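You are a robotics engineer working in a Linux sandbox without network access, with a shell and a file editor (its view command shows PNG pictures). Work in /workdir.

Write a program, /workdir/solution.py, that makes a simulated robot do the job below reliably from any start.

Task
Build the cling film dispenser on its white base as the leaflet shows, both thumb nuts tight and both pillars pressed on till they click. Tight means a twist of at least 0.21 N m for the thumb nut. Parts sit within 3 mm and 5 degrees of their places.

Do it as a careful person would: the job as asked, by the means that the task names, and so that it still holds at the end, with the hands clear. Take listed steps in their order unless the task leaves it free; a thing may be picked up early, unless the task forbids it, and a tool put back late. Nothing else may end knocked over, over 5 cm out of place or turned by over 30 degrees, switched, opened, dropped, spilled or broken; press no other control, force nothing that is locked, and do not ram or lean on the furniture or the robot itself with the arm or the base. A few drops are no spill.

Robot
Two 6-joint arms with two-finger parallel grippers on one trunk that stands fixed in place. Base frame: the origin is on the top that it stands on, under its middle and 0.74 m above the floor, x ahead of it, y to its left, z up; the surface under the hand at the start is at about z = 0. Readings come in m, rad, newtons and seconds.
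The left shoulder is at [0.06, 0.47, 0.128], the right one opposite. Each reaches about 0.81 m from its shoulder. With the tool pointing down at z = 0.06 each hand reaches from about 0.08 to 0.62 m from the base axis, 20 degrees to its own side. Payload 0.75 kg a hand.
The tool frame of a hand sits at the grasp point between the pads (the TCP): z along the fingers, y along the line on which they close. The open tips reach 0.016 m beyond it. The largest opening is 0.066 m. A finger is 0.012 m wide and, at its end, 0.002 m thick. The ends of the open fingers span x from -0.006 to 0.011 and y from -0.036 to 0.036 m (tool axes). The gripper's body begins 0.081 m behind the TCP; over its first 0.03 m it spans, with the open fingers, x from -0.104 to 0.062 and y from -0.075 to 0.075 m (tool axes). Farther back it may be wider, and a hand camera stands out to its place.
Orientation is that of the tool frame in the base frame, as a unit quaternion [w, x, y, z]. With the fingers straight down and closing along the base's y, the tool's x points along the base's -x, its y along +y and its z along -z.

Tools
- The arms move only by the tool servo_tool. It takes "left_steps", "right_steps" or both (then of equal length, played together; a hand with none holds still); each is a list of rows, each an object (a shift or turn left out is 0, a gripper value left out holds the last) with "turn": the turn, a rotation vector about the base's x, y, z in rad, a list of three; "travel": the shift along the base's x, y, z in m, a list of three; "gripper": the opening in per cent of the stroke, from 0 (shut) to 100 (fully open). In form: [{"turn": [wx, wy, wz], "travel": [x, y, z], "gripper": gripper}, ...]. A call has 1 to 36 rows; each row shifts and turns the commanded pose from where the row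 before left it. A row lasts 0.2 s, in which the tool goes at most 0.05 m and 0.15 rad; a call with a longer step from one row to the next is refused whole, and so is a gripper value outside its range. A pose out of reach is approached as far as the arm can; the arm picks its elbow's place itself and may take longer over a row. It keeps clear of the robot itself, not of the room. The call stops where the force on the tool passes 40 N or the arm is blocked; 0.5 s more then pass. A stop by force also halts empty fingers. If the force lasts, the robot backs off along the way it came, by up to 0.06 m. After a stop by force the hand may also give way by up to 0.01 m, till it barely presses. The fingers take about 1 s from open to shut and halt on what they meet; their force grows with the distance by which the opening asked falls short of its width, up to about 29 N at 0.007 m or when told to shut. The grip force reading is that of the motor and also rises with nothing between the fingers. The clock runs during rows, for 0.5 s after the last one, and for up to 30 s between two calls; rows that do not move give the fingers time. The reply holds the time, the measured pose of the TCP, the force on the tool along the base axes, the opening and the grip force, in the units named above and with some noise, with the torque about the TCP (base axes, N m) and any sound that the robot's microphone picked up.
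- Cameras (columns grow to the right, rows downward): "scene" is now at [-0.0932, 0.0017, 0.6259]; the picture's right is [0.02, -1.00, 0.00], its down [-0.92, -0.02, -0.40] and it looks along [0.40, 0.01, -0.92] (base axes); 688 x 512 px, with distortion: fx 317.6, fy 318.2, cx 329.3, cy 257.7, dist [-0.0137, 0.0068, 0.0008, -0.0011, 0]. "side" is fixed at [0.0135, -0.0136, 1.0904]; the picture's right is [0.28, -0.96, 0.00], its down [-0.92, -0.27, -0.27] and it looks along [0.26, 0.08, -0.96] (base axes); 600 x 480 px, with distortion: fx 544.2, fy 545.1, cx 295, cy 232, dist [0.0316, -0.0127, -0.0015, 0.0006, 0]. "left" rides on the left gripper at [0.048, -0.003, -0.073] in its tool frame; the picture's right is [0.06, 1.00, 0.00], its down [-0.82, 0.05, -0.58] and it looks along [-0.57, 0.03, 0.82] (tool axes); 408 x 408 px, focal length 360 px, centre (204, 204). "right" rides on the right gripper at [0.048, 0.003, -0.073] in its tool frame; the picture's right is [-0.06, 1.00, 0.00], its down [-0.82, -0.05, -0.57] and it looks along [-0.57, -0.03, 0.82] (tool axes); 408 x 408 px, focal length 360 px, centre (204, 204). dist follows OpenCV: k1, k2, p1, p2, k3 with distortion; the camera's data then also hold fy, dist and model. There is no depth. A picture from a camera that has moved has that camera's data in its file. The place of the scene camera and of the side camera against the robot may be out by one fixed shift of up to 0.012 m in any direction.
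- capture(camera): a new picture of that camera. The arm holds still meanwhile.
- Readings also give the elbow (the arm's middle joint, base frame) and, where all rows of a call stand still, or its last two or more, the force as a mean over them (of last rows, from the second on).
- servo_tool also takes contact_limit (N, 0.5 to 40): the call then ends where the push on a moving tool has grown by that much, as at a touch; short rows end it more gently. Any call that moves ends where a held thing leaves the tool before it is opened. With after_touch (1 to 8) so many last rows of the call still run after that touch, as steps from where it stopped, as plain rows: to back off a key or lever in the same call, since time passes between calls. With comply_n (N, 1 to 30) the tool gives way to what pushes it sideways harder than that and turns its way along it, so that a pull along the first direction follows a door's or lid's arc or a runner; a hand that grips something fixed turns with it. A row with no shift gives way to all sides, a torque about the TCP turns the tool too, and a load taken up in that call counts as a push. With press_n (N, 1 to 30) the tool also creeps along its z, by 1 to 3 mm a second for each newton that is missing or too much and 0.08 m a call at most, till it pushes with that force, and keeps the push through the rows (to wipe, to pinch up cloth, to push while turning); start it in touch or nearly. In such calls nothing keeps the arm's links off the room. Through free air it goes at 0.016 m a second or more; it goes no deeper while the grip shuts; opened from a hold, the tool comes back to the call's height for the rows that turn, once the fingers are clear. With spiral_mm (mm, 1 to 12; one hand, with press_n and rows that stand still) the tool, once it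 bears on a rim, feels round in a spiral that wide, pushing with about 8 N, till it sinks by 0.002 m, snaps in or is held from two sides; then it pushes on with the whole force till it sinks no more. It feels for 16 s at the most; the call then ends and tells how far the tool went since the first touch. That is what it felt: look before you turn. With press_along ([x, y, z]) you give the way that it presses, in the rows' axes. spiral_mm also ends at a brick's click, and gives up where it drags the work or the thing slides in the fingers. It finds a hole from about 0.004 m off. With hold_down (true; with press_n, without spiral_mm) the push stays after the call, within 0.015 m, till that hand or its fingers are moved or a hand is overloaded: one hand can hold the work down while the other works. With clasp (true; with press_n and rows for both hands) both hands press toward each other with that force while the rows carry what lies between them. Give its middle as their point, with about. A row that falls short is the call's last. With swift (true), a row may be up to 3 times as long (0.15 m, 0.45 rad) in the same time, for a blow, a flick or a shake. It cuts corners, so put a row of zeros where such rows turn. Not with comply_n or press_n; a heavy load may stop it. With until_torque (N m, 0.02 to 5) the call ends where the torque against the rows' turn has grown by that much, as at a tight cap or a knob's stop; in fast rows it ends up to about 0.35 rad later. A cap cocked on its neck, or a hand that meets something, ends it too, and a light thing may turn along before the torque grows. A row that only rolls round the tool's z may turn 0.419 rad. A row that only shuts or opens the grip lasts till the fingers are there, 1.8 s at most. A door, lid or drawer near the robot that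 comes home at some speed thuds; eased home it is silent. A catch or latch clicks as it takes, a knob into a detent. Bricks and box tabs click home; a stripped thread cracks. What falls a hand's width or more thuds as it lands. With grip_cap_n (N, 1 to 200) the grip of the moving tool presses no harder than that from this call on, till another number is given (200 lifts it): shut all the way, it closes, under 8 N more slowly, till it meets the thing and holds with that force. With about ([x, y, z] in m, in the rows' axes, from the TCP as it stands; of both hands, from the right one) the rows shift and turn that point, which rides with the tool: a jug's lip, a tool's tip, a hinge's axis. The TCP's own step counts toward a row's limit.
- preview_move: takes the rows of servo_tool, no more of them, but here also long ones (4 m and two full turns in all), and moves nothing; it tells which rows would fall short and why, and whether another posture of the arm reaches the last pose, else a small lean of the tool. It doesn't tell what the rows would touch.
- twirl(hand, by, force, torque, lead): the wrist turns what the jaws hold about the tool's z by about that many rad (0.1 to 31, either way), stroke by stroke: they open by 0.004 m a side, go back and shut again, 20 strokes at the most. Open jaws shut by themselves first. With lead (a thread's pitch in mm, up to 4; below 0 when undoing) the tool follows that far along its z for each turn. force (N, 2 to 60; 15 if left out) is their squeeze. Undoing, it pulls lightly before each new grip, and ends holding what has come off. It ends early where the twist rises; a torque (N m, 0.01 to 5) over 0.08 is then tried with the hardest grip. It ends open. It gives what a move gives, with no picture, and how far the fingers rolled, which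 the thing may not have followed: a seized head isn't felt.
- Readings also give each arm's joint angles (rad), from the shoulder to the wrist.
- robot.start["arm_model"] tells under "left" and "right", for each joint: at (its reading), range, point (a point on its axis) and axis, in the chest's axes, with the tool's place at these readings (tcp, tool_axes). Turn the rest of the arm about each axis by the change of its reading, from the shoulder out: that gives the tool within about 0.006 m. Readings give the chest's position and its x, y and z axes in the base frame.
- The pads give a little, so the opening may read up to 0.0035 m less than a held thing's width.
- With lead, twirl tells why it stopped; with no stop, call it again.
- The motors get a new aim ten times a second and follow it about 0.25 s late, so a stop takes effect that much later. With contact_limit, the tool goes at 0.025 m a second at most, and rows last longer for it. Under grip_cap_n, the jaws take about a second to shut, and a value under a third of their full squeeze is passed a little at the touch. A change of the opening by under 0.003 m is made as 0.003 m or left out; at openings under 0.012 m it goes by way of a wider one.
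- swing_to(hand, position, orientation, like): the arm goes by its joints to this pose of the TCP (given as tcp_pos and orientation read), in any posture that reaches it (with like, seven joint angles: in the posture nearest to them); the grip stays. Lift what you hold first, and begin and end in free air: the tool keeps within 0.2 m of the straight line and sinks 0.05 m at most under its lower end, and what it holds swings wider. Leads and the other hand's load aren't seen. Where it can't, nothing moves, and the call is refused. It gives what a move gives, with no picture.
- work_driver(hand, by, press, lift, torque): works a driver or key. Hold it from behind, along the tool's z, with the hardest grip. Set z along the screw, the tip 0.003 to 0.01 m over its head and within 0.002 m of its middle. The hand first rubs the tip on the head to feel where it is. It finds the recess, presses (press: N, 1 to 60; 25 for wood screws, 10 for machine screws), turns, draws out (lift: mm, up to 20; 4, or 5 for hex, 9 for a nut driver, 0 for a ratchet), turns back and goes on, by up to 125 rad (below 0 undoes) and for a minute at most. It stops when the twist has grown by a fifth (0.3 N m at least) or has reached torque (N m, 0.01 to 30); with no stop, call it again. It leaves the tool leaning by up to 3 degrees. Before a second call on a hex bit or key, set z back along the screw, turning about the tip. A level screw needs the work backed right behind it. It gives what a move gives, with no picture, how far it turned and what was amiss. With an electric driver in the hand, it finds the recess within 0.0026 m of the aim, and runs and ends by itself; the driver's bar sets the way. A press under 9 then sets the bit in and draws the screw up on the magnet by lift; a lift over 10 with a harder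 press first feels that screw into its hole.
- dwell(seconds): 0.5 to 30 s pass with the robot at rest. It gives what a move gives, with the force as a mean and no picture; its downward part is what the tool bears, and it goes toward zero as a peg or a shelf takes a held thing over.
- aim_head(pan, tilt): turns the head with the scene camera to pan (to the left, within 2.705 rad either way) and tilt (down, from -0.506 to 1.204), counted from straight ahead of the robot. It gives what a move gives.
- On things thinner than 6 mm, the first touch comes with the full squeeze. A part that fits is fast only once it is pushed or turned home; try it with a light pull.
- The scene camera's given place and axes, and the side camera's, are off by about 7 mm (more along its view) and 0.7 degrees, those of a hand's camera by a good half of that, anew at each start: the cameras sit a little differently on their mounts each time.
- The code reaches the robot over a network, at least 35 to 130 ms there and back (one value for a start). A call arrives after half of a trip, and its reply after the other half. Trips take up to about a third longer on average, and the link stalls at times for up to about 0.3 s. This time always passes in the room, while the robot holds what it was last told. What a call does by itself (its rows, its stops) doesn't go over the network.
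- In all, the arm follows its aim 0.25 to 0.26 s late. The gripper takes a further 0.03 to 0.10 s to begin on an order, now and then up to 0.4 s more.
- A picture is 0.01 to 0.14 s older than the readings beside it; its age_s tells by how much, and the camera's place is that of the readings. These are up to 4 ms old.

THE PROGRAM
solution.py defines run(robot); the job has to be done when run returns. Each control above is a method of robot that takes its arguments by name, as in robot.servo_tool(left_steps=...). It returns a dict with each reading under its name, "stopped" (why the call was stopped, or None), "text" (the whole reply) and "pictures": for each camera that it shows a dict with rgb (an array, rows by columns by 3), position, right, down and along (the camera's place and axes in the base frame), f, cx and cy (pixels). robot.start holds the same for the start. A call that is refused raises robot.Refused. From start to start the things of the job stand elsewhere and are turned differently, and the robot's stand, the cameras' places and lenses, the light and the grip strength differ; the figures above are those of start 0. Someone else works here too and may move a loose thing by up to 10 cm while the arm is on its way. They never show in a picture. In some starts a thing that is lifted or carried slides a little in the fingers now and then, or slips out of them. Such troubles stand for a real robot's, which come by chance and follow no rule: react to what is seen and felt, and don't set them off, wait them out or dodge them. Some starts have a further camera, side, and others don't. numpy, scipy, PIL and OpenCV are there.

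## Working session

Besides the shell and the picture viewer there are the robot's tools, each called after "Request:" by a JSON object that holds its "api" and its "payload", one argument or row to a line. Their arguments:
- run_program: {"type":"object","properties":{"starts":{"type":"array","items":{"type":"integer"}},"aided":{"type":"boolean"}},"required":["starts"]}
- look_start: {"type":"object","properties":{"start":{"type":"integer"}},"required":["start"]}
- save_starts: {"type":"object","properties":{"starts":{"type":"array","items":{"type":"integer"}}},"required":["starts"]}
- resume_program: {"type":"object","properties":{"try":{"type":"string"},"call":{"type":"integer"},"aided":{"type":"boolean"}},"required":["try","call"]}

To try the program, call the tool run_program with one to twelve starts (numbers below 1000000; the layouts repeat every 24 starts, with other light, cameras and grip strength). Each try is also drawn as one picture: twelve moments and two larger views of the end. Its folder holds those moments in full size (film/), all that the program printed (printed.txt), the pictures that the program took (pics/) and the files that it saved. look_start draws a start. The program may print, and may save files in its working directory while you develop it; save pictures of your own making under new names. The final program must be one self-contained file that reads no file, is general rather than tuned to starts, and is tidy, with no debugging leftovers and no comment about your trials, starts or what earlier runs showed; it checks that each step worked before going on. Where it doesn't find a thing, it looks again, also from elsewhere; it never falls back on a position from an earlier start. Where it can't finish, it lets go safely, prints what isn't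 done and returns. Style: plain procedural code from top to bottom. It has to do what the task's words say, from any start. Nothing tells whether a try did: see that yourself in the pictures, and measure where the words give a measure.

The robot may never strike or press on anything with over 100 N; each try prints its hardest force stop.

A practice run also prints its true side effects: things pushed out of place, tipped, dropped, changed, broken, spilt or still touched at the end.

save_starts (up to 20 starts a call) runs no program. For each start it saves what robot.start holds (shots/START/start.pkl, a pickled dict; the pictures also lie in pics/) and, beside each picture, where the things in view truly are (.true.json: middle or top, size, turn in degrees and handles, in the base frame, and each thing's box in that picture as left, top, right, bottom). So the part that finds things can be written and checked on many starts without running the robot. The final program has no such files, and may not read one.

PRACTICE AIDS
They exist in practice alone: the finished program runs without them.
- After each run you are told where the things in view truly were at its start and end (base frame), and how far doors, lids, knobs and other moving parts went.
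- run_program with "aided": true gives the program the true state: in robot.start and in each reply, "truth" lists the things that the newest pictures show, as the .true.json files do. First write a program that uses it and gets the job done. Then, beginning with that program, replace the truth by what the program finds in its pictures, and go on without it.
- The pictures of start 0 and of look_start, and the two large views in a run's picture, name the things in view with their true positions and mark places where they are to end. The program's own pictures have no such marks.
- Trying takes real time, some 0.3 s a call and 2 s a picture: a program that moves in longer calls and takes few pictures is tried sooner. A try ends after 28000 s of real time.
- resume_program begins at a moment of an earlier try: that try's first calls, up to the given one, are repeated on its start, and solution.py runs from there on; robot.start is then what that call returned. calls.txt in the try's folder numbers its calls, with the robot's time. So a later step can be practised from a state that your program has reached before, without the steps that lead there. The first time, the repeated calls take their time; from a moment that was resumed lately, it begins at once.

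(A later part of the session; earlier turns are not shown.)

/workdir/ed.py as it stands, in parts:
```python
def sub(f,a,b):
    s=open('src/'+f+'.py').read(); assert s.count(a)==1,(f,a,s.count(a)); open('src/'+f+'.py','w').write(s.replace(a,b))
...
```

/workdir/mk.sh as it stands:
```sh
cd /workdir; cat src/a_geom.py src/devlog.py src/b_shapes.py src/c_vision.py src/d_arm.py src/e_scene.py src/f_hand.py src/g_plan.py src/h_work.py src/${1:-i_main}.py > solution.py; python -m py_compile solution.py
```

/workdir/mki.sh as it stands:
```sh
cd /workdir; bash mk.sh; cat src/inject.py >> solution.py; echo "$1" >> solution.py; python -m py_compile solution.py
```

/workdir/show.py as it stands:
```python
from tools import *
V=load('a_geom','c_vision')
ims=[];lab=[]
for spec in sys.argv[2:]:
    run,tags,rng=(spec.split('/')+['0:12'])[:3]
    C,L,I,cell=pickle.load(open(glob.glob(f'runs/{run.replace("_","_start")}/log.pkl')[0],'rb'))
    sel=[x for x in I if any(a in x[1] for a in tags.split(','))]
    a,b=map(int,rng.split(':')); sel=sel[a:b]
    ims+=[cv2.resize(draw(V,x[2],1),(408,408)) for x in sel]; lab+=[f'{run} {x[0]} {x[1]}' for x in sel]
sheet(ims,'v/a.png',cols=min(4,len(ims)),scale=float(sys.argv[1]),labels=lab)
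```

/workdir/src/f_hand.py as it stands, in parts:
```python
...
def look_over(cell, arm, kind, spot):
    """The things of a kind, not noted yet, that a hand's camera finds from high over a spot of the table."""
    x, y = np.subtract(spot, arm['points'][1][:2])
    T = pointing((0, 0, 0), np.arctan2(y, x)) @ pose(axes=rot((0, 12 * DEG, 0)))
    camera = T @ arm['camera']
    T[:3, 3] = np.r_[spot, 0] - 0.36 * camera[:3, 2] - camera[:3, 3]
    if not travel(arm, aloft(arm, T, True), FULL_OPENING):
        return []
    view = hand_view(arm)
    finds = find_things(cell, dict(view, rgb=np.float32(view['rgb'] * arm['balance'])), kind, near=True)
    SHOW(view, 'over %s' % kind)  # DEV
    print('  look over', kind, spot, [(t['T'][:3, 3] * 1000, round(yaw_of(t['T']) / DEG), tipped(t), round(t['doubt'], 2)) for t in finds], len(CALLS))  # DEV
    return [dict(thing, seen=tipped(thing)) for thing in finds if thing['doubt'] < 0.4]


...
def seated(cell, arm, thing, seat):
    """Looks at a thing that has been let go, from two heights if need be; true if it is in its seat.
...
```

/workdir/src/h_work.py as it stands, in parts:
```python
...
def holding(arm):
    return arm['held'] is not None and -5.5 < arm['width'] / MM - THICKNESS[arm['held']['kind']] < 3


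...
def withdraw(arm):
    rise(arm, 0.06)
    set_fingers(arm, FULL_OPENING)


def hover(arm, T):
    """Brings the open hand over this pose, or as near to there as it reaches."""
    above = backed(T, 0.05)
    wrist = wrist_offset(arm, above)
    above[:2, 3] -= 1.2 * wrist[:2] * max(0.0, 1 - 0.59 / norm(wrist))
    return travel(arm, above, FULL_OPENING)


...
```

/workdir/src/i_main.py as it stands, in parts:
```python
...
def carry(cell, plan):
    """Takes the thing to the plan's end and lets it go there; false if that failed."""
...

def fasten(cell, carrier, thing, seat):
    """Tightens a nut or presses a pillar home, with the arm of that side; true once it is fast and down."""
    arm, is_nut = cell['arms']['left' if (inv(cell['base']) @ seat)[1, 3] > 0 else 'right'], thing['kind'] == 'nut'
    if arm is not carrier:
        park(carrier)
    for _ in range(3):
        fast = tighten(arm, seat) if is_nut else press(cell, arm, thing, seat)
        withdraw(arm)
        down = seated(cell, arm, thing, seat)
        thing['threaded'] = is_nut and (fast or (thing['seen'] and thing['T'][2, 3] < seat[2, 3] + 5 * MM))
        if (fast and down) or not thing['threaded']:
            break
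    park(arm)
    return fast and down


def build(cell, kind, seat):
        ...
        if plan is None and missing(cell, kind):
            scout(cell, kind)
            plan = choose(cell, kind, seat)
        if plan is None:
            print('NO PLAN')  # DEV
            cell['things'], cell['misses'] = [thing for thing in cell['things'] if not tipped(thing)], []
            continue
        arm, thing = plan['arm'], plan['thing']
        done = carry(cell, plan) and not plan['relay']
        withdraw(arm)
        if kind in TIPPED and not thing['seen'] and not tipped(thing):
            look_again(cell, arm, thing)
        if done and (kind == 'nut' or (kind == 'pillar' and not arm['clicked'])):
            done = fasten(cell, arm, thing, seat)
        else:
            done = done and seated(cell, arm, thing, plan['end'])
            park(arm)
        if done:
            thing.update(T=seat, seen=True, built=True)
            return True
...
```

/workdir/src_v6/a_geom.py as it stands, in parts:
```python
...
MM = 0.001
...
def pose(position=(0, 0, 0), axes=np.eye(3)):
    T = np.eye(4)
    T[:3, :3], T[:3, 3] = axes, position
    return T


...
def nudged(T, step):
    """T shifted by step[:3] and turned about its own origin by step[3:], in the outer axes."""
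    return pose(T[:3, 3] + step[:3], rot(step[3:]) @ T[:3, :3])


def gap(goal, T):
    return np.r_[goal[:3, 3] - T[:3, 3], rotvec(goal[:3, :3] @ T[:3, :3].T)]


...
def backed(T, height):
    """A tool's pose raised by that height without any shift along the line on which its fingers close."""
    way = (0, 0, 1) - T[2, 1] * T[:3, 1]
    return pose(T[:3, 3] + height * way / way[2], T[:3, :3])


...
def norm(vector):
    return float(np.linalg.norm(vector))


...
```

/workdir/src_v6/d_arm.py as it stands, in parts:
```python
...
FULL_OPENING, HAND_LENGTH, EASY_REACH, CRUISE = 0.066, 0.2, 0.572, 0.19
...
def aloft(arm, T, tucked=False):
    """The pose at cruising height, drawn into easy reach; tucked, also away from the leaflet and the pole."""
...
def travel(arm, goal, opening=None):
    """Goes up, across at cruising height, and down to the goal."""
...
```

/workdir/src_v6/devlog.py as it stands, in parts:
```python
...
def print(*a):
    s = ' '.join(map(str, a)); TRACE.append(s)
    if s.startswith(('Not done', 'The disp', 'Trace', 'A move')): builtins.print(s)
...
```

```bash
cd /workdir && cat src/d_arm.py src/devlog.py
```

```text
# ---------------------------------------------------------------- arm model

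JOINTS = [0, 1, 3, 4, 5, 6]
SAG = np.array([0, 1.9, 1.5, 14, 6, 0]) * 1e-3
FRICTION = np.array([3.0, 5.2, 8.0, 3.0, 3.0, 3.2]) * 1e-3
LOAD_FRICTION = np.array([0, 0.9, 0, 0, 0, 0]) * 1e-3
STIFFNESS = np.array([250, 265, 212, 70, 70, 9])
# What calibration estimates: the arm's foot (6), the zeros of the last five joints, the camera's seat (6).
ERROR_SIGMA = np.array([15, 15, 2, 3, 3, 30, 7, 7, 45, 45, 70, 0.6, 0.6, 1.0, 3, 3, 3]) * 1e-3
FULL_OPENING, HAND_LENGTH, EASY_REACH, CRUISE = 0.066, 0.2, 0.572, 0.19


def make_arm(robot, side):
    start = robot.start
    model = start['arm_model'][side]
    axes = np.array(model['axis'])[JOINTS]
    u, _, v = np.linalg.svd(np.array(model['tool_axes']).T)
    tcp = pose(np.add(model['tcp'], start['chest position']), u @ v)
    arm = {'robot': robot, 'side': side, 'at': np.array(model['at'])[JOINTS], 'tool': tcp,
           'axes': axes / np.linalg.norm(axes, axis=1)[:, None], 'range': np.array(model['range'])[JOINTS],
           'points': np.array(model['point'])[JOINTS] + start['chest position'],
           'seat': inv(tcp) @ stated_pose(start['pictures'][side]), 'sightings': [],
           'hand': np.sign(axes[0, 2]), 'trim': np.zeros(6), 'width': start[side + '_width'], 'held': None, 'clicked': False, 'shunned': []}
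    arm['q'], arm['aim'] = arm['at'], tcp
    set_errors(arm, np.zeros(ERROR_SIGMA.size))
    return arm


def set_errors(arm, errors):
    shoulder = pose(arm['points'][1])
    arm['errors'], arm['zeros'] = errors, np.r_[0, errors[6:11]]
    arm['foot'] = nudged(shoulder, errors[:6]) @ inv(shoulder)
    arm['camera'] = nudged(arm['seat'], errors[11:])


def chain(arm, q):
    """The tool's pose as the readings give it, its Jacobian, and gravity's torque on each joint."""
    T, axes, points = np.eye(4), np.zeros((6, 3)), np.zeros((6, 3))
    for j in range(6):
        axes[j], points[j] = T[:3, :3] @ arm['axes'][j], apply(T, arm['points'][j])
        R = rot(arm['axes'][j] * (q[j] - arm['at'][j]))
        T = T @ pose(arm['points'][j] - R @ arm['points'][j], R)
    T = T @ arm['tool']
    masses = np.triu(np.tile([0.0, 0.9, 0.9, 0.4, 0.8, 0.0], (6, 1)))
    centres = np.vstack([points[0], (points[1] + points[2]) / 2, points[3:], points[5]])
    levers = masses @ centres - masses.sum(1)[:, None] * points
    load = 9.81 * (levers[:, 0] * axes[:, 1] - levers[:, 1] * axes[:, 0])
    return T, np.vstack([np.cross(axes, T[:3, 3] - points).T, axes.T]), load


def tool(arm, q=None):
    """Where the tool truly is, now or at these joint readings."""
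    return arm['foot'] @ chain(arm, (arm['q'] if q is None else q) + arm['zeros'])[0]


def jacobian(arm, point):
    """How the joints shift and turn this point of the tool."""
    T, J, _ = chain(arm, arm['q'])
    J[:3] += np.cross(J[3:].T, T[:3, :3] @ point).T
    return J


def wrist_offset(arm, T):
    return apply(T, (0, 0, -HAND_LENGTH)) - apply(arm['foot'], arm['points'][1])


def solve(arm, goal, q=None):
    """Joint readings that put the tool at the goal, near q or in the usual posture; None if there are none."""
    if q is None:
        x, y, _ = wrist_offset(arm, goal)
        azimuth = np.arctan2(y, x)
        roll = wrap(azimuth - np.arctan2(-goal[1, 0], -goal[0, 0]))
        q = np.array([arm['hand'] * azimuth, 0.3, 1.4, 0, 1.5, arm['hand'] * roll])
    goal = inv(arm['foot']) @ goal
    for _ in range(30):
        T, J, _ = chain(arm, q + arm['zeros'])
        miss = gap(goal, T)
        if np.abs(miss).max() < 2e-5:
            return q if ((q > arm['range'][:, 0] + 0.05) & (q < arm['range'][:, 1] - 0.05)).all() else None
        step = np.linalg.solve(J.T @ J + 1e-7 * np.eye(6), J.T @ miss)
        q = q + step / max(1.0, np.abs(step).max() / 0.4)
    return None


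def read(arm, reply):
    """Takes over a reply's readings; the tool's position sharpens the coarse joint angles."""
    side = arm['side']
    q = np.array(reply[side + '_joint angles'])[JOINTS]
    T, J, _ = chain(arm, q)
    A = np.vstack([np.eye(6) / 0.35e-3, J[:3] / 0.08e-3])
    b = np.r_[np.zeros(6), (reply[side + '_tcp_pos'] - T[:3, 3]) / 0.08e-3]
    arm['q'], arm['width'] = q + np.linalg.lstsq(A, b, rcond=None)[0], reply[side + '_width']
    arm['reply'] = reply
    arm['clicked'] |= any(line.startswith('heard') and ('snap' in line or 'click' in line) for line in reply['text'].splitlines())
    return reply


def pointing(position, yaw=0.0, lean=(0, 0, 0)):
    """The tool pointing down with its camera looking toward yaw, then leaned by a rotation vector."""
    return pose(position, rot(lean) @ rot((0, 0, yaw)) @ np.diag([-1.0, 1.0, -1.0]))


# ---------------------------------------------------------------- motion

def aim_for(arm, q, way):
    """The pose to command so that the soft joints get to q, each moving the given way (-1, 0 or 1)."""
    load = chain(arm, q)[2]
    return nudged(chain(arm, q - SAG * load + way * (FRICTION + LOAD_FRICTION * np.abs(load)))[0], arm['trim'])


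def play(arm, aims, opening=None, **options):
    """Commands these poses, one row each; false if the arm was stopped or the rows were refused."""
    robot, poses = arm['robot'], [arm['aim']]
    for aim in aims:
        last, step = poses[-1], gap(aim, poses[-1])
        parts = int(max(norm(step[:3]) / 0.045, norm(step[3:]) / 0.14)) + 1
        poses += [nudged(last, step * (part + 1) / parts) for part in range(parts)]
    rows = [{'travel': list(step[:3]), 'turn': list(step[3:])} for step in map(gap, poses[1:], poses)]
    if opening is not None:
        rows[0]['gripper'] = float(np.clip(100 * opening / FULL_OPENING, 0, 100))
    for first in range(0, len(rows), 36):
        try:
            reply = read(arm, robot.servo_tool(**{arm['side'] + '_steps': rows[first:first + 36]}, **options))
        except robot.Refused:
            print('REFUSED', traceback.format_exc())  # DEV
            return False
        if reply['stopped'] or 'out of reach' in reply['text']:
            print('STOPPED', reply['stopped'])  # DEV
            # The robot has put its command back to where the arm is.
            arm['trim'] = np.zeros(6)
            arm['aim'] = aim_for(arm, arm['q'], 0)
            return False
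        arm['aim'] = poses[min(first + 36, len(rows))]
    return True


def follow(arm, path, opening=None, learn=0.6, wait=False):
    """Runs along a path of joint angles, then slackens the joints so that they stay put."""
    steps = np.diff([arm['q'], *path], axis=0)
    ways = np.sign(steps) * (np.abs(steps) > 2e-4)
    aims = [aim_for(arm, q, way) for q, way in zip(path, ways)]
    done = play(arm, aims[:wait] * 2 + aims + aims[-1:] + [aim_for(arm, path[-1], 0)], opening)
    LOG.append(('follow', arm['side'], path[-1] - steps.sum(0), path[-1], arm['q'], ways[-1], arm['trim'].copy(), learn, len(steps)))  # DEV
    if done:
        short = chain(arm, arm['q'])[1] @ ((path[-1] - arm['q']) * np.abs(ways[-1]))
        arm['trim'] += learn * np.clip(short, -0.015, 0.015)
    return done


def line(arm, q, goal, speed, end=None):
    """Joint angles along a straight line from q to the goal, with a soft start and stop; None if out of reach."""
    end = solve(arm, goal, q) if end is None else end
    if end is None:
        return None
    start, path = tool(arm, q), []
    step = gap(goal, start)
    rows = int(max(norm(step[:3]) / (0.2 * speed), np.abs(end - q).max() / 0.12) * 1.4) + 2
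    ramp = 1 - np.cos(np.pi * np.arange(1, rows + 1) / (rows + 0.6))
    for share in ramp / ramp[-1]:
        between = q + share * (end - q)
        T = nudged(start, step * share)
        if np.abs(end - q).max() > 0.8:
            T[:3, :3] = tool(arm, between)[:3, :3]
        exact = solve(arm, T, between)
        path.append(between if exact is None else exact)
    return path


def move(arm, goal, speed=0.08, opening=None, learn=0.5):
    path = line(arm, arm['q'], goal, speed)
    return path is not None and follow(arm, path, opening, learn)


def aloft(arm, T, tucked=False):
    """The pose at cruising height, drawn into easy reach; tucked, also away from the leaflet and the pole."""
    T = raised(T, max(0.0, CRUISE - T[2, 3]))
    if tucked:
        T[0, 3] = np.clip(T[0, 3], 0.2, 0.39)
    wrist = wrist_offset(arm, T)
    T[:2, 3] -= wrist[:2] * max(0.0, 1 - np.sqrt(EASY_REACH ** 2 - wrist[2] ** 2) / norm(wrist[:2]))
    return T


def travel(arm, goal, opening=None):
    """Goes up, across at cruising height, and down to the goal."""
    here, q, path = tool(arm), arm['q'], []
    step = gap(goal, here)
    if norm(step[:2]) < 0.035 and norm(step[3:]) < 0.25:
        return move(arm, goal, opening=opening)
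    legs = [aloft(arm, here), aloft(arm, here, True), aloft(arm, goal, True), aloft(arm, goal), goal]
    for number, leg in enumerate(legs):
        if number == 4 or np.abs(gap(leg, tool(arm, q))).max() > 0.012:
            part = line(arm, q, leg, 0.18, solve(arm, leg) if number == 2 else None)
            if part is None:
                return False
            path, q = path + part, part[-1]
    return follow(arm, path, opening)


def settle(arm, goal, side=0.5 * MM, height=1.5 * MM, angle=0.6 * DEG, point=(0, 0, 0), tries=10):
    """Pulses single joints till a point of the tool is that near its goal."""
    tolerance, urge = np.array([side, side, height, angle, angle, angle]), np.zeros(6)
    for attempt in range(tries + 1):
        miss = gap(goal @ pose(point), tool(arm) @ pose(point)) / tolerance
        if max(norm(miss[:2]), abs(miss[2]), norm(miss[3:])) < 1 + attempt / tries:
            LOG.append(('settle', arm['side'], attempt, miss * tolerance))  # DEV
            return True
        J = jacobian(arm, point) / tolerance[:, None]
        scatter = np.linalg.norm(J, axis=0) * np.array([0.6, 1.5, 2.5, 2.5, 2.5, 2.5]) * 1e-3
        options = []
        for used in np.array(list(np.ndindex(*[2] * 6)))[1:]:
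            A = J * used
            step = np.linalg.solve(A.T @ A + 400 * np.eye(6), A.T @ miss)
            options.append((norm(miss - J @ step) ** 2 + 0.5 * norm(scatter * used) ** 2, tuple(step)))
        step, before = np.array(min(options)[1]), arm['q']
        pulse = aim_for(arm, before + step, np.sign(step) * (1 + urge))
        if not play(arm, [pulse, pulse, aim_for(arm, before + step, 0)]):
            return False
        short = (before + step - arm['q']) * np.abs(np.sign(step))
        stuck = np.abs(arm['q'] - before) < 0.3 * np.abs(step)
        urge = np.clip(urge + 0.3 * short * np.sign(step) / FRICTION + 0.1 * stuck, -0.6, 1.0)
        arm['trim'] += 0.3 * chain(arm, arm['q'])[1] @ np.clip(short, -0.02, 0.02)
    LOG.append(('settle', arm['side'], 99, miss * tolerance))  # DEV
    return False


def set_fingers(arm, opening):
    return play(arm, [arm['aim']] * 3, opening)


def rest_pose(arm):
    return pointing((0.3, arm['points'][1][1], 0.25))


def park(arm):
    return travel(arm, rest_pose(arm))


def swing_aside(arm):
    """Goes by the joints to the rest pose; this also makes the commanded pose known."""
    robot, goal = arm['robot'], rest_pose(arm)
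    x, y, z, w = Rotation.from_matrix(goal[:3, :3]).as_quat()
    try:
        read(arm, robot.swing_to(hand=arm['side'], position=list(goal[:3, 3]), orientation=[w, x, y, z]))
    except robot.Refused:
        return False
    arm['aim'] = goal
    return True
import pickle, time, traceback, builtins
LOG, CALLS, IMS, TRACE = [], [], [], []
def print(*a):
    s = ' '.join(map(str, a)); TRACE.append(s)
    if s.startswith(('Not done', 'The disp', 'Trace', 'A move')): builtins.print(s)
class Spy:
    def __init__(s, robot): s.r = robot; s.start = robot.start; s.Refused = robot.Refused; CALLS.append(('start', {}, robot.start))
    def __getattr__(s, name):
        def f(**kw):
            r = getattr(s.r, name)(**kw); CALLS.append((name, kw, r))
            extra = [x for x in r['text'].split('\n') if not x.startswith(('time', 'left_', 'right_', 'chest', 'head', 'left joints', 'right joints', 'taken'))]
            if extra: print('   >>', len(CALLS) - 1, name, extra)
            return r
        return f
def SHOW(view, tag):
    IMS.append((len(CALLS) - 1, tag, dict(view, rgb=np.clip(view['rgb'], 0, 255).astype(np.uint8))))
def dump(cell=None):
    open('trace.txt', 'w').write('\n'.join(TRACE) + '\n')
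    if cell:
        cell = dict(cell, robot=None, arms={k: dict(a, robot=None) for k, a in cell['arms'].items()})
    pickle.dump((CALLS, LOG, IMS, cell), open('log.pkl', 'wb'))
```

```bash
cd /workdir && grep -h "gripped film" runs/0{17,18,19,20}_*/trace.txt | awk '{print $4}' | sort -n | uniq -c; grep -h "STOPPED" runs/0{1,2}*/trace.txt | sort | uniq -c | sort -rn | head -20; cat ed.py; cat stats.sh
```

```text
      1 59.2
      1 59.3
      6 59.4
      1 59.5
      3 59.6
      3 59.7
      2 59.8
      1 59.9
     14 STOPPED stopped in row 7 (left hand): the torque grew by the amount asked; the commanded pose is now the measured one
     13 STOPPED stopped in row 4 (right hand): the torque grew by the amount asked; the commanded pose is now the measured one
     11 STOPPED stopped in row 7 (right hand): the torque grew by the amount asked; the commanded pose is now the measured one
     10 STOPPED stopped in row 9 (left hand): the torque grew by the amount asked; the commanded pose is now the measured one
     10 STOPPED stopped in row 6 (left hand): the torque grew by the amount asked; the commanded pose is now the measured one
      8 STOPPED stopped in row 8 (left hand): the torque grew by the amount asked; the commanded pose is now the measured one
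      8 STOPPED stopped in row 6 (right hand): the torque grew by the amount asked; the commanded pose is now the measured one
      8 STOPPED stopped in row 3 (left hand): the torque grew by the amount asked; the commanded pose is now the measured one
      7 STOPPED stopped in row 5 (right hand): the torque grew by the amount asked; the commanded pose is now the measured one
      5 STOPPED stopped in row 9 (right hand): the torque grew by the amount asked; the commanded pose is now the measured one
      5 STOPPED stopped in row 8 (right hand): the torque grew by the amount asked; the commanded pose is now the measured one
      5 STOPPED stopped in row 3 (right hand): the torque grew by the amount asked; the commanded pose is now the measured one
      4 STOPPED stopped in row 7 (left hand): the held thing left the tool; the commanded pose is now the measured one
      4 STOPPED stopped in row 5 (left hand): the torque grew by the amount asked; the commanded pose is now the measured one
      3 STOPPED stopped in row 2 (left hand): the force on the tool passed its limit at 52 N (the readings are from after the stop); the commanded pose is now the measured one
      3 STOPPED stopped in row 2 (left hand): the force on the tool passed its limit at 51 N (the readings are from after the stop); the commanded pose is now the measured one
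      2 STOPPED stopped in row 8 (left hand): the held thing left the tool; the commanded pose is now the measured one
      2 STOPPED stopped in row 4 (left hand): the torque grew by the amount asked; the commanded pose is now the measured one
      2 STOPPED stopped in row 2 (left hand): the force on the tool passed its limit at 54 N (the readings are from after the stop); the commanded pose is now the measured one
      2 STOPPED stopped in row 2 (left hand): the force on the tool passed its limit at 48 N (the readings are from after the stop); the commanded pose is now the measured one
def sub(f,a,b):
    s=open('src/'+f+'.py').read(); assert s.count(a)==1,(f,a,s.count(a)); open('src/'+f+'.py','w').write(s.replace(a,b))
def cut(f,a,b,new):
    s=open('src/'+f+'.py').read(); i=s.index(a); j=s.index(b,i) if b else len(s); open('src/'+f+'.py','w').write(s[:i]+new+s[j:])
for d in runs/$1_start*; do f=$d/trace.txt; echo "$(basename $d) fail=$(grep -c 'CARRY FAILED' $f) slid=$(grep -c SLID $f) notbuilt=$(grep 'NOT BUILT' $f | grep -vc relay) noplan=$(grep -c 'NO PLAN' $f) fallen=$(grep -c FALLEN $f) stop=$(grep STOPPED $f | grep -vc -i torque) bottoms=$(grep -c 'at bottom' $f) blind=$(grep -c 'at bottom False' $f) descents=$(awk '/^   lower/{if(!p)n++;p=1;next}{p=0}END{print n}' $f) carries=$(grep -c '^carry' $f) $(grep -h -B40 'CARRY FAILED' $f | awk '/^carry/{k=$3} /CARRY FAILED/{printf "[%s %s] ",k,$0}')"; done
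grep -h ">>" runs/$1_start*/trace.txt | sed 's/.*\[//' | sed 's/[0-9.]\+/N/g' | sort | uniq -c | sort -rn | cut -c1-200 | head -12
```

```bash
cd /workdir && grep -h -B3 -A4 "held thing left" runs/0{17,18,19,20}_*/trace.txt | cut -c1-260 | head -80; grep -l "held thing left" runs/024_*/trace.txt; grep -h "force on the tool passed" -l runs/0*/trace.txt
```

```text
  locate rod 1.00 [-0.27  0.03 -0.16] [ 0.16  0.05 -0.02] sd [0.13 0.42 0.29]
  gripped rod w 12.0 [ 0.07 -0.28  0.1 ] [-0.05  0.06 -0.19]
   fit_held rod 0.7 0.98 [ 0.28 -0.07  0.42] [-0.03  0.07 -0.16] w 12.0
   >> 735 servo_tool ['stopped in row 7 (left hand): the held thing left the tool; the commanded pose is now the measured one']
STOPPED stopped in row 7 (left hand): the held thing left the tool; the commanded pose is now the measured one
CARRY FAILED   736
NOT BUILT  741
survey rod(326,308,106;0.0) fil(397,330,106;0.1)
carry left rod cost 3.8  lean 10.0 q [ 0.56 -0.04  2.35  0.    0.61 -0.71] [ 1.13  0.67  1.05 -0.07  1.21 -0.4 ] 742
--
  locate pillar 0.78 [ 2.52 -0.8  -0.05] [ 0.06 -0.01  0.01] sd [0.27 0.3  0.33]
  gripped pillar w 18.5 [-0.68 -0.18 -1.  ] [0.19 0.16 0.44]
   fit_held pillar 0.7 0.71 [-0.07  0.06  0.31] [ 0.08 -0.14 -0.03] w 18.5
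   >> 537 servo_tool ['stopped in row 21 (right hand): the held thing left the tool; the commanded pose is now the measured one']
STOPPED stopped in row 21 (right hand): the held thing left the tool; the commanded pose is now the measured one
CARRY FAILED taken  538
NOT BUILT  543
survey rin(231,-362,92;0.1) pil(234,-8,0;0.3) rod(395,428,110;0.1) rod(233,364,110;0.1) fil(463,455,111;0.2) rol(284,384,111;0.1) rol(342,407,110;0.1)
carry left pillar cost 0.0  lean 0.0 q [ 1.22  0.66  1.19 -0.01  1.29 -0.05] [ 1.22  0.66  1.19 -0.01  1.29 -0.06] 544
--
  locate bracket 0.98 [-2.11  3.67 -0.13] [0.13 0.25 0.28] sd [0.16 0.13 0.32]
  gripped bracket w 5.5 [ 0.7  -0.61  0.11] [ 0.05 -0.1   0.08]
   fit_held bracket 0.7 0.94 [0.24 0.15 0.35] [0.1  0.13 0.  ] w 5.5
   >> 93 servo_tool ['stopped in row 5 (right hand): the held thing left the tool; the commanded pose is now the measured one']
STOPPED stopped in row 5 (right hand): the held thing left the tool; the commanded pose is now the measured one
CARRY FAILED taken  94
NOT BUILT  99
survey rin(166,-321,104;0.1) bra(478,-252,-10;0.1) pil(246,-120,0;0.3) pil(136,-23,0;0.4) nut(85,-123,-1;0.2) nut(153,-124,-2;0.2) rod(452,425,99;0.1) rod(282,395,99;0.1) fil(530,451,100;0.2) rol(335,405,99;0.2) rol(397,416,99;0.2)
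carry right bracket cost 4.7  lean -10.0 q [0.45 0.55 1.3  0.13 1.39 0.64] [ 1.06  0.72  0.96 -0.14  1.33 -2.03] 100
--
  locate roller 1.00 [-0.21  0.08 -0.14] [-0.   -0.01 -0.1 ] sd [0.18 0.34 0.25]
  gripped roller w 23.0 [0.9  0.94 1.16] [ 0.16 -0.14  0.14]
   fit_held roller 0.7 0.96 [ 0.27 -0.3   0.  ] [-0.11  0.08  0.19] w 23.0
   >> 633 servo_tool ['stopped in row 9 (left hand): the held thing left the tool; the commanded pose is now the measured one']
STOPPED stopped in row 9 (left hand): the held thing left the tool; the commanded pose is now the measured one
CARRY FAILED   634
NOT BUILT  639
survey rod(417,364,62;0.1) rod(264,443,62;0.1) fil(480,326,62;0.2) rol(365,385,62;0.2)
carry left roller cost 0.9  lean 0.0 q [ 0.23  0.07  2.19  0.05  0.87 -1.78] [ 1.02  0.5   1.35 -0.12  1.2  -0.46] 640
runs/016_start4/trace.txt
```

```bash
cd /workdir && grep -h "  gripped" runs/0{17,18,19,20,23,24}_*/trace.txt | awk '{k=$2; w=$4; if(!(k in mn)||w<mn[k])mn[k]=w; if(w>mx[k])mx[k]=w; n[k]++} END{for(k in n)print k,n[k],mn[k],mx[k]}'; grep -h "fit_held" runs/0{17,18,19,20,23,24}_*/trace.txt | awk '{k=$2; w=$NF; if(!(k in mn)||w<mn[k])mn[k]=w; if(w>mx[k])mx[k]=w; n[k]++} END{for(k in n)print k,n[k],mn[k],mx[k]}'; grep -h "  gripped" runs/0{17,18,19,20,23,24}_*/trace.txt | awk '{print $2, int($4)}' | sort | uniq -c
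```

```text
rod 39 11.7 12.1
pillar 56 18.2 18.7
nut 61 27.4 29.7
film 18 59.2 59.9
ring 20 25.1 25.5
roller 38 22.8 23.1
bracket 99 5.2 5.7
rod 229 11.7 12.1
pillar 237 18.2 18.7
nut 297 27.4 29.7
film 102 58.1 59.9
ring 96 25.1 25.5
roller 228 22.8 23.1
bracket 492 5.2 5.7
     99 bracket 5
     18 film 59
     25 nut 27
     35 nut 28
      1 nut 29
     56 pillar 18
     20 ring 25
     24 rod 11
     15 rod 12
     26 roller 22
     12 roller 23
```

```bash
cd /workdir && python - <<'E'
from ed import *
sub('h_work',"-5.5 < arm['width']","-3.7 < arm['width']")
sub('h_work',"    above = backed(T, 0.05)\n","    above = backed(T, 0.05) if T[2, 2] < -0.86 else T @ pose((0, 0, -0.06))\n")
sub('i_main','''def fasten(cell''','''def fell_in(cell, plan):
    """Whether a thing that was lost right over its seat has dropped onto it."""
    arm, thing, seat = plan['arm'], plan['thing'], plan['end']
    if plan['relay'] or norm(gap(thing['T'], seat)[:2]) > 0.03 or not hover(arm, seat @ plan['grip']):
        return False
    seated(cell, arm, thing, seat)
    print('FELL IN', thing['seen'], gap(thing['T'], seat)[:3] * 1000)  # DEV
    return thing['seen'] and norm(gap(thing['T'], seat)[:2]) < 3 * MM


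def fasten(cell''')
sub('i_main','''        done = carry(cell, plan) and not plan['relay']
        withdraw(arm)
''','''        done = carry(cell, plan) and not plan['relay']
        withdraw(arm)
        done = done or fell_in(cell, plan)
''')
E
grep -n "look over\|INJECT\|^carry\|NO PLAN" runs/024_start21/trace.txt | head -40; python show.py 1 "024_21/over pillar/0:6"
```

```text
19:carry right bracket cost 1.1 relay lean 10.0 q [ 0.72  0.15  1.93 -0.13  0.93  0.79] [ 1.11  0.65  1.09 -0.16  1.32  1.21] 38
33:carry left bracket cost 1.1  lean 10.0 q [ 1.09  0.63  1.11 -0.11  1.31  1.21] [ 0.86  0.29  1.67 -0.1   1.05  1.01] 61
52:carry right bracket cost 0.3  lean 0.0 q [ 0.4   0.18  1.87  0.    1.09 -0.18] [0.95 0.64 1.08 0.   1.41 1.02] 88
71:carry left nut cost 3.2  lean -12.0 q [1.4  0.69 1.21 0.25 1.3  1.21] [0.62 0.32 1.81 0.3  0.99 1.61] 113
130:carry right nut cost 1.7  lean 0.0 q [ 1.56  0.12  2.15  0.    0.86 -0.2 ] [ 0.9   0.56  1.39  0.    1.19 -0.35] 281
190:carry left pillar cost 0.0  lean 0.0 q [ 1.38  0.66  1.21  0.05  1.26 -0.1 ] [1.08 0.26 1.85 0.05 1.02 0.11] 437
194:INJECT pick pillar [([0.151, -0.046, 0.029], -57.0, 0), ([0.146, -0.167, 0.029], -71.0, 0)] 454
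196:  look over pillar [ 0.16 -0.04] [(array([162.09, -47.12,  -0.  ]), 0, np.False_, 0.23)] 460
199:carry left pillar cost 0.0  lean 0.0 q [1.39 0.66 1.19 0.05 1.26 0.16] [1.08 0.26 1.85 0.05 1.02 0.11] 462
203:INJECT seat pillar [([0.242, 0.118, 0.04], -39.0, 0), ([0.146, -0.167, 0.029], -71.0, 0)] 477
205:  look over pillar [0.25 0.12] [(array([253.69, 116.72,  10.  ]), 0, np.False_, 0.11)] 483
208:carry left pillar cost 0.0  lean 0.0 q [ 1.08  0.26  1.85  0.05  1.02 -0.15] [ 1.08  0.26  1.85  0.05  1.02 -0.15] 485
231:carry right pillar cost 0.0  lean 0.0 q [1.3  0.06 2.17 0.   0.9  0.06] [ 1.19  0.54  1.39  0.    1.21 -0.05] 523
235:INJECT pick pillar [([0.242, 0.118, 0.039], -37.0, 0), ([0.109, -0.188, 0.01], -61.0, 90)] 541
237:  look over pillar [ 0.16 -0.17] [] 547
240:carry right pillar cost 0.0  lean 0.0 q [ 1.4   0.04  2.21  0.    0.89 -0.11] [ 1.19  0.54  1.39  0.    1.21 -0.05] 549
243:  look over pillar [ 0.12 -0.17] [(array([ 105.52, -196.16,   10.  ]), 119, np.True_, 0.49)] 555
246:carry right pillar cost 0.0  lean 0.0 q [1.4  0.04 2.21 0.   0.89 0.16] [ 1.19  0.54  1.39  0.    1.21 -0.05] 557
249:  look over pillar [ 0.12 -0.17] [] 563
252:carry right pillar cost 0.0  lean 0.0 q [ 1.44 -0.02  2.28  0.    0.88 -0.06] [ 1.19  0.54  1.39  0.    1.21 -0.05] 565
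255:  look over pillar [ 0.11 -0.19] [(array([ 105.93, -195.34,   10.  ]), 119, np.True_, 0.5)] 571
258:carry right pillar cost 0.0  lean 0.0 q [ 1.43 -0.03  2.29  0.    0.87  0.19] [ 1.19  0.54  1.39  0.    1.21 -0.05] 573
261:  look over pillar [ 0.11 -0.19] [] 579
264:  look over pillar (0.15, np.float64(0.12)) [(array([ 140.83, -176.12,   10.  ]), -36, np.True_, 0.52)] 589
265:  look over pillar (0.22, np.float64(0.36)) [] 591
266:  look over pillar (0.45, np.float64(0.4)) [] 593
267:  look over pillar (0.4, np.float64(0.12)) [] 595
268:  look over pillar (0.15, np.float64(-0.12)) [(array([ 144.82, -174.21,   10.  ]), -61, np.True_, 0.52)] 598
269:  look over pillar (0.22, np.float64(-0.36)) [] 600
270:  look over pillar (0.45, np.float64(-0.4)) [] 602
271:  look over pillar (0.4, np.float64(-0.12)) [] 604
272:NO PLAN
274:carry right pillar cost 0.1  lean 0.0 q [ 1.4   0.04  2.21  0.    0.89 -0.37] [ 1.19  0.54  1.39  0.    1.21 -0.05] 607
277:  look over pillar [ 0.12 -0.17] [(array([ 105.66, -195.87,   10.  ]), 119, np.True_, 0.5)] 613
280:carry right pillar cost 0.1  lean 0.0 q [1.4  0.04 2.21 0.   0.89 0.42] [ 1.19  0.54  1.39  0.    1.21 -0.05] 615
283:  look over pillar [ 0.12 -0.17] [] 621
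286:carry right pillar cost 0.1  lean 0.0 q [ 1.43 -0.03  2.29  0.    0.87 -0.34] [ 1.19  0.54  1.39  0.    1.21 -0.05] 623
289:  look over pillar [ 0.11 -0.19] [(array([ 105.38, -196.1 ,   10.  ]), 119, np.True_, 0.53)] 629
292:carry right pillar cost 0.1  lean 0.0 q [ 1.43 -0.03  2.29  0.    0.87  0.44] [ 1.19  0.54  1.39  0.    1.21 -0.05] 631
295:  look over pillar [ 0.11 -0.19] [] 637
```

View /workdir/v/a.png

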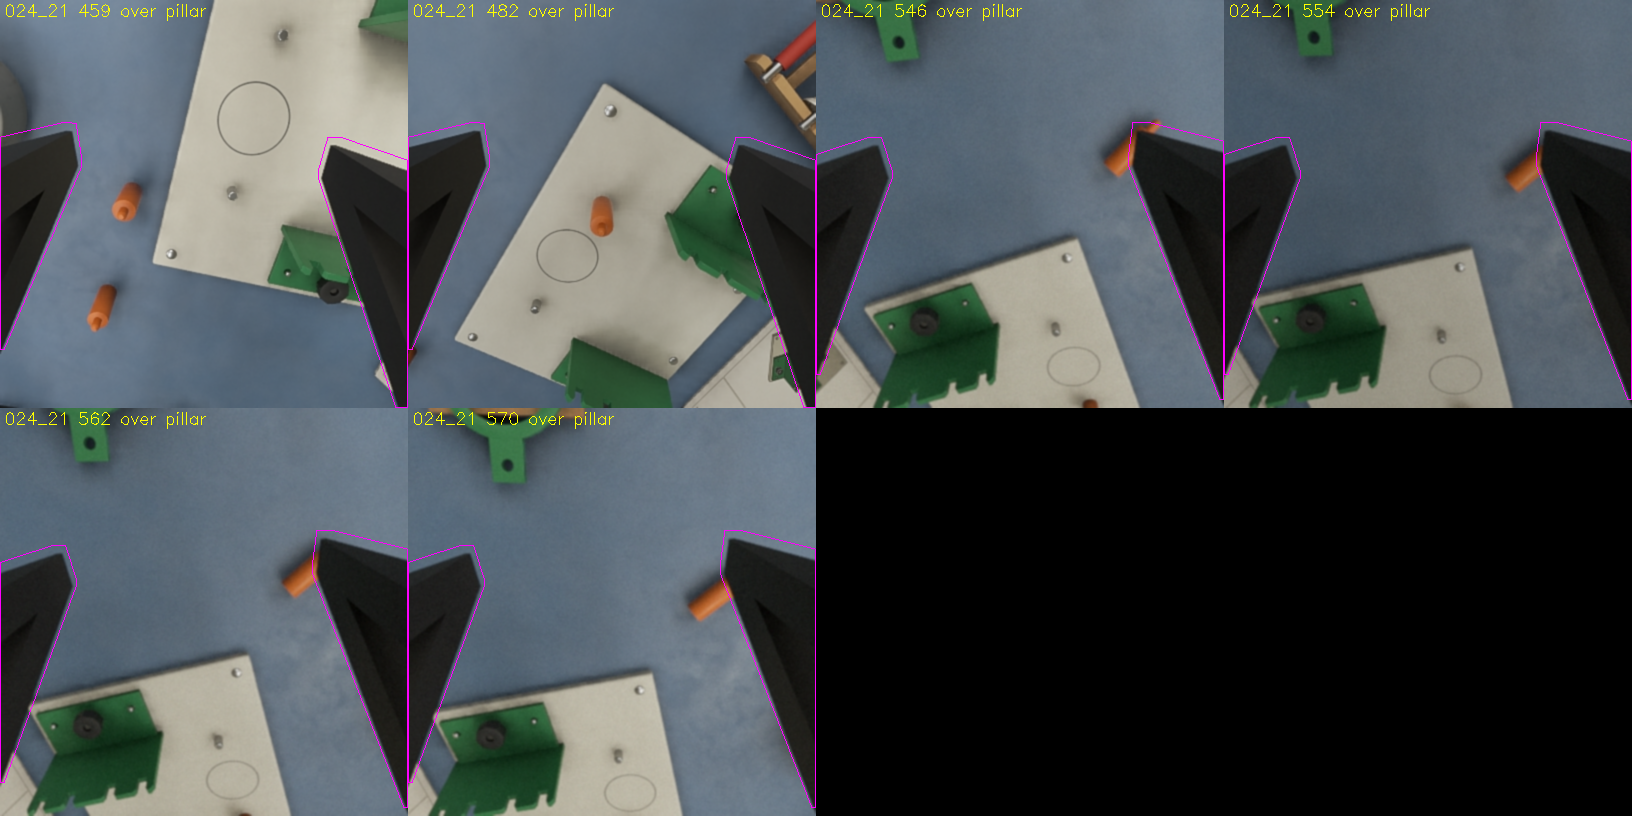

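```bash
cd /workdir && python - <<'E'
from ed import *
sub('f_hand',"""    if not travel(arm, aloft(arm, T, True), FULL_OPENING):
        return []
""","""    T = aloft(arm, T, True)
    ray = np.r_[spot, 0] - (T @ arm['camera'])[:3, 3]
    if not travel(arm, nudged(T, np.r_[0, 0, 0, np.cross(camera[:3, 2], ray / norm(ray))]), FULL_OPENING):
        return []
""")
E
bash mki.sh "SCRIPT.update({'ring':['pick','seat'],'roller':['pick','seat','none','seat'],'rod':['pick','seat','none','seat'],'film':['pick','seat']})"
```

```text
(no output)
```

Request:
{"api": "run_program", "payload": {
  "starts": [2,7,13,18,22],
  "aided": true
}}

```text
start 2: the program ran to its end; ended at 1850 s after 848 calls; force stops 0; side effects: none; picture: runs/025_start2/film.png
truly, at the start (base frame, m): side bracket middle [0.367, -0.219, 0.039], turned 84.0 degrees; side bracket middle [0.45, -0.358, 0.039], turned -116.0 degrees; cup ring middle [0.263, -0.381, 0.018], turned -74.0 degrees; roller middle [0.377, 0.391, 0.026], turned -107.0 degrees; guide rod middle [0.325, 0.407, 0.026], turned -107.0 degrees; roller middle [0.437, 0.374, 0.026], turned -107.0 degrees; guide rod middle [0.489, 0.358, 0.026], turned -107.0 degrees; narrow film roll middle [0.559, 0.337, 0.037], turned -107.0 degrees; thumb nut middle [0.084, -0.125, 0.01], turned -76.0 degrees; pillar middle [0.154, -0.154, 0.029], turned -122.0 degrees; thumb nut middle [0.181, -0.21, 0.01], turned -82.0 degrees; pillar middle [0.244, -0.234, 0.029], turned -107.0 degrees; roller rack middle [0.447, 0.37, 0.016], turned -107.0 degrees; leaflet middle [0.571, -0.043, 0.133], turned -92.0 degrees; ring stand middle [0.263, -0.381, 0.007], turned -74.0 degrees
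truly, at the end (base frame, m): side bracket middle [0.366, 0.173, 0.049], turned 90.0 degrees; side bracket middle [0.366, -0.073, 0.049], turned -90.0 degrees; cup ring middle [0.242, 0.049, 0.059], turned -90.0 degrees; roller middle [0.388, 0.051, 0.077], turned -90.0 degrees; guide rod middle [0.419, 0.05, 0.077], turned 90.0 degrees; roller middle [0.345, 0.052, 0.077], turned 90.0 degrees; guide rod middle [0.313, 0.051, 0.077], turned 90.0 degrees; narrow film roll middle [0.366, 0.049, 0.113], turned 90.0 degrees; thumb nut middle [0.366, 0.188, 0.026], turned -86.0 degrees; pillar middle [0.242, -0.018, 0.039], turned -136.0 degrees; thumb nut middle [0.366, -0.088, 0.026], turned -142.0 degrees; pillar middle [0.242, 0.118, 0.039], turned -74.0 degrees; ring stand middle [0.263, -0.381, 0.007], turned -74.0 degrees; roller rack middle [0.448, 0.37, 0.016], turned -107.0 degrees
The dispenser is built.

start 7: the program ran to its end; ended at 1696 s after 815 calls; force stops 0; side effects: none; picture: runs/025_start7/film.png
truly, at the start (base frame, m): side bracket middle [0.358, -0.218, 0.039], turned 93.0 degrees; side bracket middle [0.374, -0.347, 0.039], turned -109.0 degrees; cup ring middle [0.092, -0.23, 0.018], turned -83.0 degrees; roller middle [0.309, 0.435, 0.026], turned -121.0 degrees; guide rod middle [0.262, 0.464, 0.026], turned -121.0 degrees; roller middle [0.362, 0.403, 0.026], turned -121.0 degrees; guide rod middle [0.409, 0.375, 0.026], turned -121.0 degrees; narrow film roll middle [0.471, 0.338, 0.037], turned -121.0 degrees; thumb nut middle [0.237, -0.155, 0.01], turned -91.0 degrees; pillar middle [0.151, -0.105, 0.029], turned -90.0 degrees; thumb nut middle [0.217, -0.216, 0.01], turned -94.0 degrees; pillar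 middle [0.301, -0.147, 0.029], turned -107.0 degrees; roller rack middle [0.371, 0.398, 0.016], turned -121.0 degrees; leaflet middle [0.558, -0.029, 0.133], turned -90.0 degrees; ring stand middle [0.092, -0.23, 0.007], turned -83.0 degrees
truly, at the end (base frame, m): side bracket middle [0.367, 0.173, 0.049], turned 90.0 degrees; side bracket middle [0.366, -0.073, 0.049], turned -90.0 degrees; cup ring middle [0.243, 0.051, 0.059], turned 90.0 degrees; roller middle [0.345, 0.048, 0.077], turned 90.0 degrees; guide rod middle [0.313, 0.05, 0.077], turned 90.0 degrees; roller middle [0.388, 0.051, 0.077], turned 90.0 degrees; guide rod middle [0.42, 0.05, 0.077], turned -90.0 degrees; narrow film roll middle [0.367, 0.051, 0.113], turned -90.0 degrees; thumb nut middle [0.366, 0.188, 0.026], turned -109.0 degrees; pillar middle [0.242, 0.118, 0.039], turned -75.0 degrees; thumb nut middle [0.366, -0.088, 0.026], turned -81.0 degrees; pillar middle [0.242, -0.018, 0.039], turned -93.0 degrees; roller rack middle [0.378, 0.395, 0.016], turned -121.0 degrees; ring stand middle [0.092, -0.23, 0.007], turned -83.0 degrees
The dispenser is built.

start 13: the program ran to its end; ended at 1729 s after 817 calls; force stops 0; side effects: none; picture: runs/025_start13/film.png
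truly, at the start (base frame, m): side bracket middle [0.369, -0.222, 0.039], turned 83.0 degrees; side bracket middle [0.419, -0.335, 0.039], turned -95.0 degrees; cup ring middle [0.229, -0.366, 0.018], turned -86.0 degrees; roller middle [0.312, 0.418, 0.026], turned -117.0 degrees; guide rod middle [0.263, 0.443, 0.026], turned -117.0 degrees; roller middle [0.367, 0.39, 0.026], turned -117.0 degrees; guide rod middle [0.416, 0.364, 0.026], turned -117.0 degrees; narrow film roll middle [0.48, 0.331, 0.037], turned -117.0 degrees; thumb nut middle [0.156, -0.188, 0.01], turned -84.0 degrees; pillar middle [0.255, -0.169, 0.029], turned -105.0 degrees; thumb nut middle [0.195, -0.243, 0.01], turned -100.0 degrees; pillar middle [0.143, -0.114, 0.029], turned -95.0 degrees; roller rack middle [0.376, 0.385, 0.016], turned -117.0 degrees; leaflet middle [0.559, 0.001, 0.133], turned -90.0 degrees; ring stand middle [0.229, -0.366, 0.007], turned -86.0 degrees
truly, at the end (base frame, m): side bracket middle [0.367, 0.173, 0.049], turned 90.0 degrees; side bracket middle [0.367, -0.073, 0.049], turned -90.0 degrees; cup ring middle [0.242, 0.051, 0.059], turned 91.0 degrees; roller middle [0.345, 0.05, 0.077], turned -90.0 degrees; guide rod middle [0.419, 0.05, 0.077], turned 90.0 degrees; roller middle [0.388, 0.051, 0.077], turned 90.0 degrees; guide rod middle [0.314, 0.05, 0.077], turned 90.0 degrees; narrow film roll middle [0.367, 0.051, 0.113], turned -90.0 degrees; thumb nut middle [0.366, 0.188, 0.026], turned -79.0 degrees; pillar middle [0.242, -0.018, 0.039], turned -113.0 degrees; thumb nut middle [0.366, -0.088, 0.026], turned -109.0 degrees; pillar middle [0.242, 0.118, 0.039], turned -66.0 degrees; roller rack middle [0.377, 0.384, 0.016], turned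 -117.0 degrees; ring stand middle [0.229, -0.366, 0.007], turned -86.0 degrees
The dispenser is built.

start 18: the program ran to its end; ended at 1266 s after 568 calls; force stops 0; side effects: none; picture: runs/025_start18/film.png
truly, at the start (base frame, m): side bracket middle [0.376, -0.301, 0.039], turned 98.0 degrees; side bracket middle [0.456, -0.41, 0.039], turned -78.0 degrees; cup ring middle [0.293, -0.504, 0.018], turned -92.0 degrees; roller middle [0.245, 0.297, 0.026], turned -81.0 degrees; guide rod middle [0.19, 0.288, 0.026], turned -81.0 degrees; roller middle [0.306, 0.306, 0.026], turned -81.0 degrees; guide rod middle [0.36, 0.314, 0.026], turned -81.0 degrees; narrow film roll middle [0.432, 0.325, 0.037], turned -81.0 degrees; thumb nut middle [0.061, -0.137, 0.01], turned -63.0 degrees; pillar middle [0.271, -0.264, 0.029], turned -67.0 degrees; thumb nut middle [0.192, -0.327, 0.01], turned -102.0 degrees; pillar middle [0.258, -0.349, 0.029], turned -63.0 degrees; leaflet middle [0.584, -0.095, 0.133], turned -89.0 degrees; roller rack middle [0.317, 0.308, 0.016], turned -81.0 degrees; ring stand middle [0.293, -0.504, 0.007], turned -92.0 degrees
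truly, at the end (base frame, m): side bracket middle [0.367, 0.073, 0.049], turned 90.0 degrees; side bracket middle [0.367, -0.173, 0.049], turned -90.0 degrees; cup ring middle [0.269, -0.044, 0.014], turned -89.0 degrees; roller middle [0.245, 0.297, 0.026], turned -81.0 degrees; guide rod middle [0.19, 0.288, 0.026], turned -81.0 degrees; roller middle [0.306, 0.306, 0.026], turned -81.0 degrees; guide rod middle [0.36, 0.314, 0.026], turned -81.0 degrees; narrow film roll middle [0.432, 0.325, 0.037], turned -81.0 degrees; thumb nut middle [0.366, 0.088, 0.026], turned -81.0 degrees; pillar middle [0.242, 0.018, 0.039], turned -37.0 degrees; thumb nut middle [0.366, -0.188, 0.026], turned -86.0 degrees; pillar middle [0.242, -0.118, 0.039], turned -33.0 degrees; ring stand middle [0.293, -0.504, 0.007], turned -92.0 degrees; roller rack middle [0.317, 0.308, 0.016], turned -81.0 degrees
Not done: cup ring, far roller, near roller, far rod, near rod, film roll

start 22: the program ran to its end; ended at 1848 s after 886 calls; force stops 0; side effects: none; picture: runs/025_start22/film.png
truly, at the start (base frame, m): side bracket middle [0.373, -0.132, 0.039], turned 81.0 degrees; side bracket middle [0.428, -0.264, 0.039], turned -110.0 degrees; cup ring middle [0.205, -0.337, 0.018], turned -93.0 degrees; roller middle [0.365, 0.448, 0.026], turned -91.0 degrees; guide rod middle [0.31, 0.449, 0.026], turned -91.0 degrees; roller middle [0.427, 0.446, 0.026], turned -91.0 degrees; guide rod middle [0.482, 0.445, 0.026], turned -91.0 degrees; narrow film roll middle [0.554, 0.443, 0.037], turned -91.0 degrees; thumb nut middle [0.124, -0.1, 0.01], turned -118.0 degrees; pillar middle [0.14, -0.026, 0.029], turned -127.0 degrees; thumb nut middle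 [0.258, -0.147, 0.01], turned -88.0 degrees; pillar middle [0.26, -0.188, 0.029], turned -85.0 degrees; roller rack middle [0.438, 0.446, 0.016], turned -91.0 degrees; ring stand middle [0.205, -0.337, 0.007], turned -93.0 degrees
truly, at the end (base frame, m): side bracket middle [0.366, 0.223, 0.049], turned 90.0 degrees; side bracket middle [0.366, -0.022, 0.049], turned -90.0 degrees; cup ring middle [0.242, 0.1, 0.059], turned 90.0 degrees; roller middle [0.388, 0.099, 0.077], turned 90.0 degrees; guide rod middle [0.314, 0.1, 0.077], turned -90.0 degrees; roller middle [0.345, 0.1, 0.077], turned -90.0 degrees; guide rod middle [0.419, 0.099, 0.077], turned 90.0 degrees; narrow film roll middle [0.366, 0.1, 0.113], turned 90.0 degrees; thumb nut middle [0.366, 0.238, 0.026], turned -115.0 degrees; pillar middle [0.242, 0.168, 0.039], turned -111.0 degrees; thumb nut middle [0.366, -0.038, 0.026], turned -94.0 degrees; pillar middle [0.242, 0.032, 0.039], turned -68.0 degrees; roller rack middle [0.437, 0.445, 0.016], turned -91.0 degrees; ring stand middle [0.205, -0.337, 0.007], turned -93.0 degrees
The dispenser is built.
```

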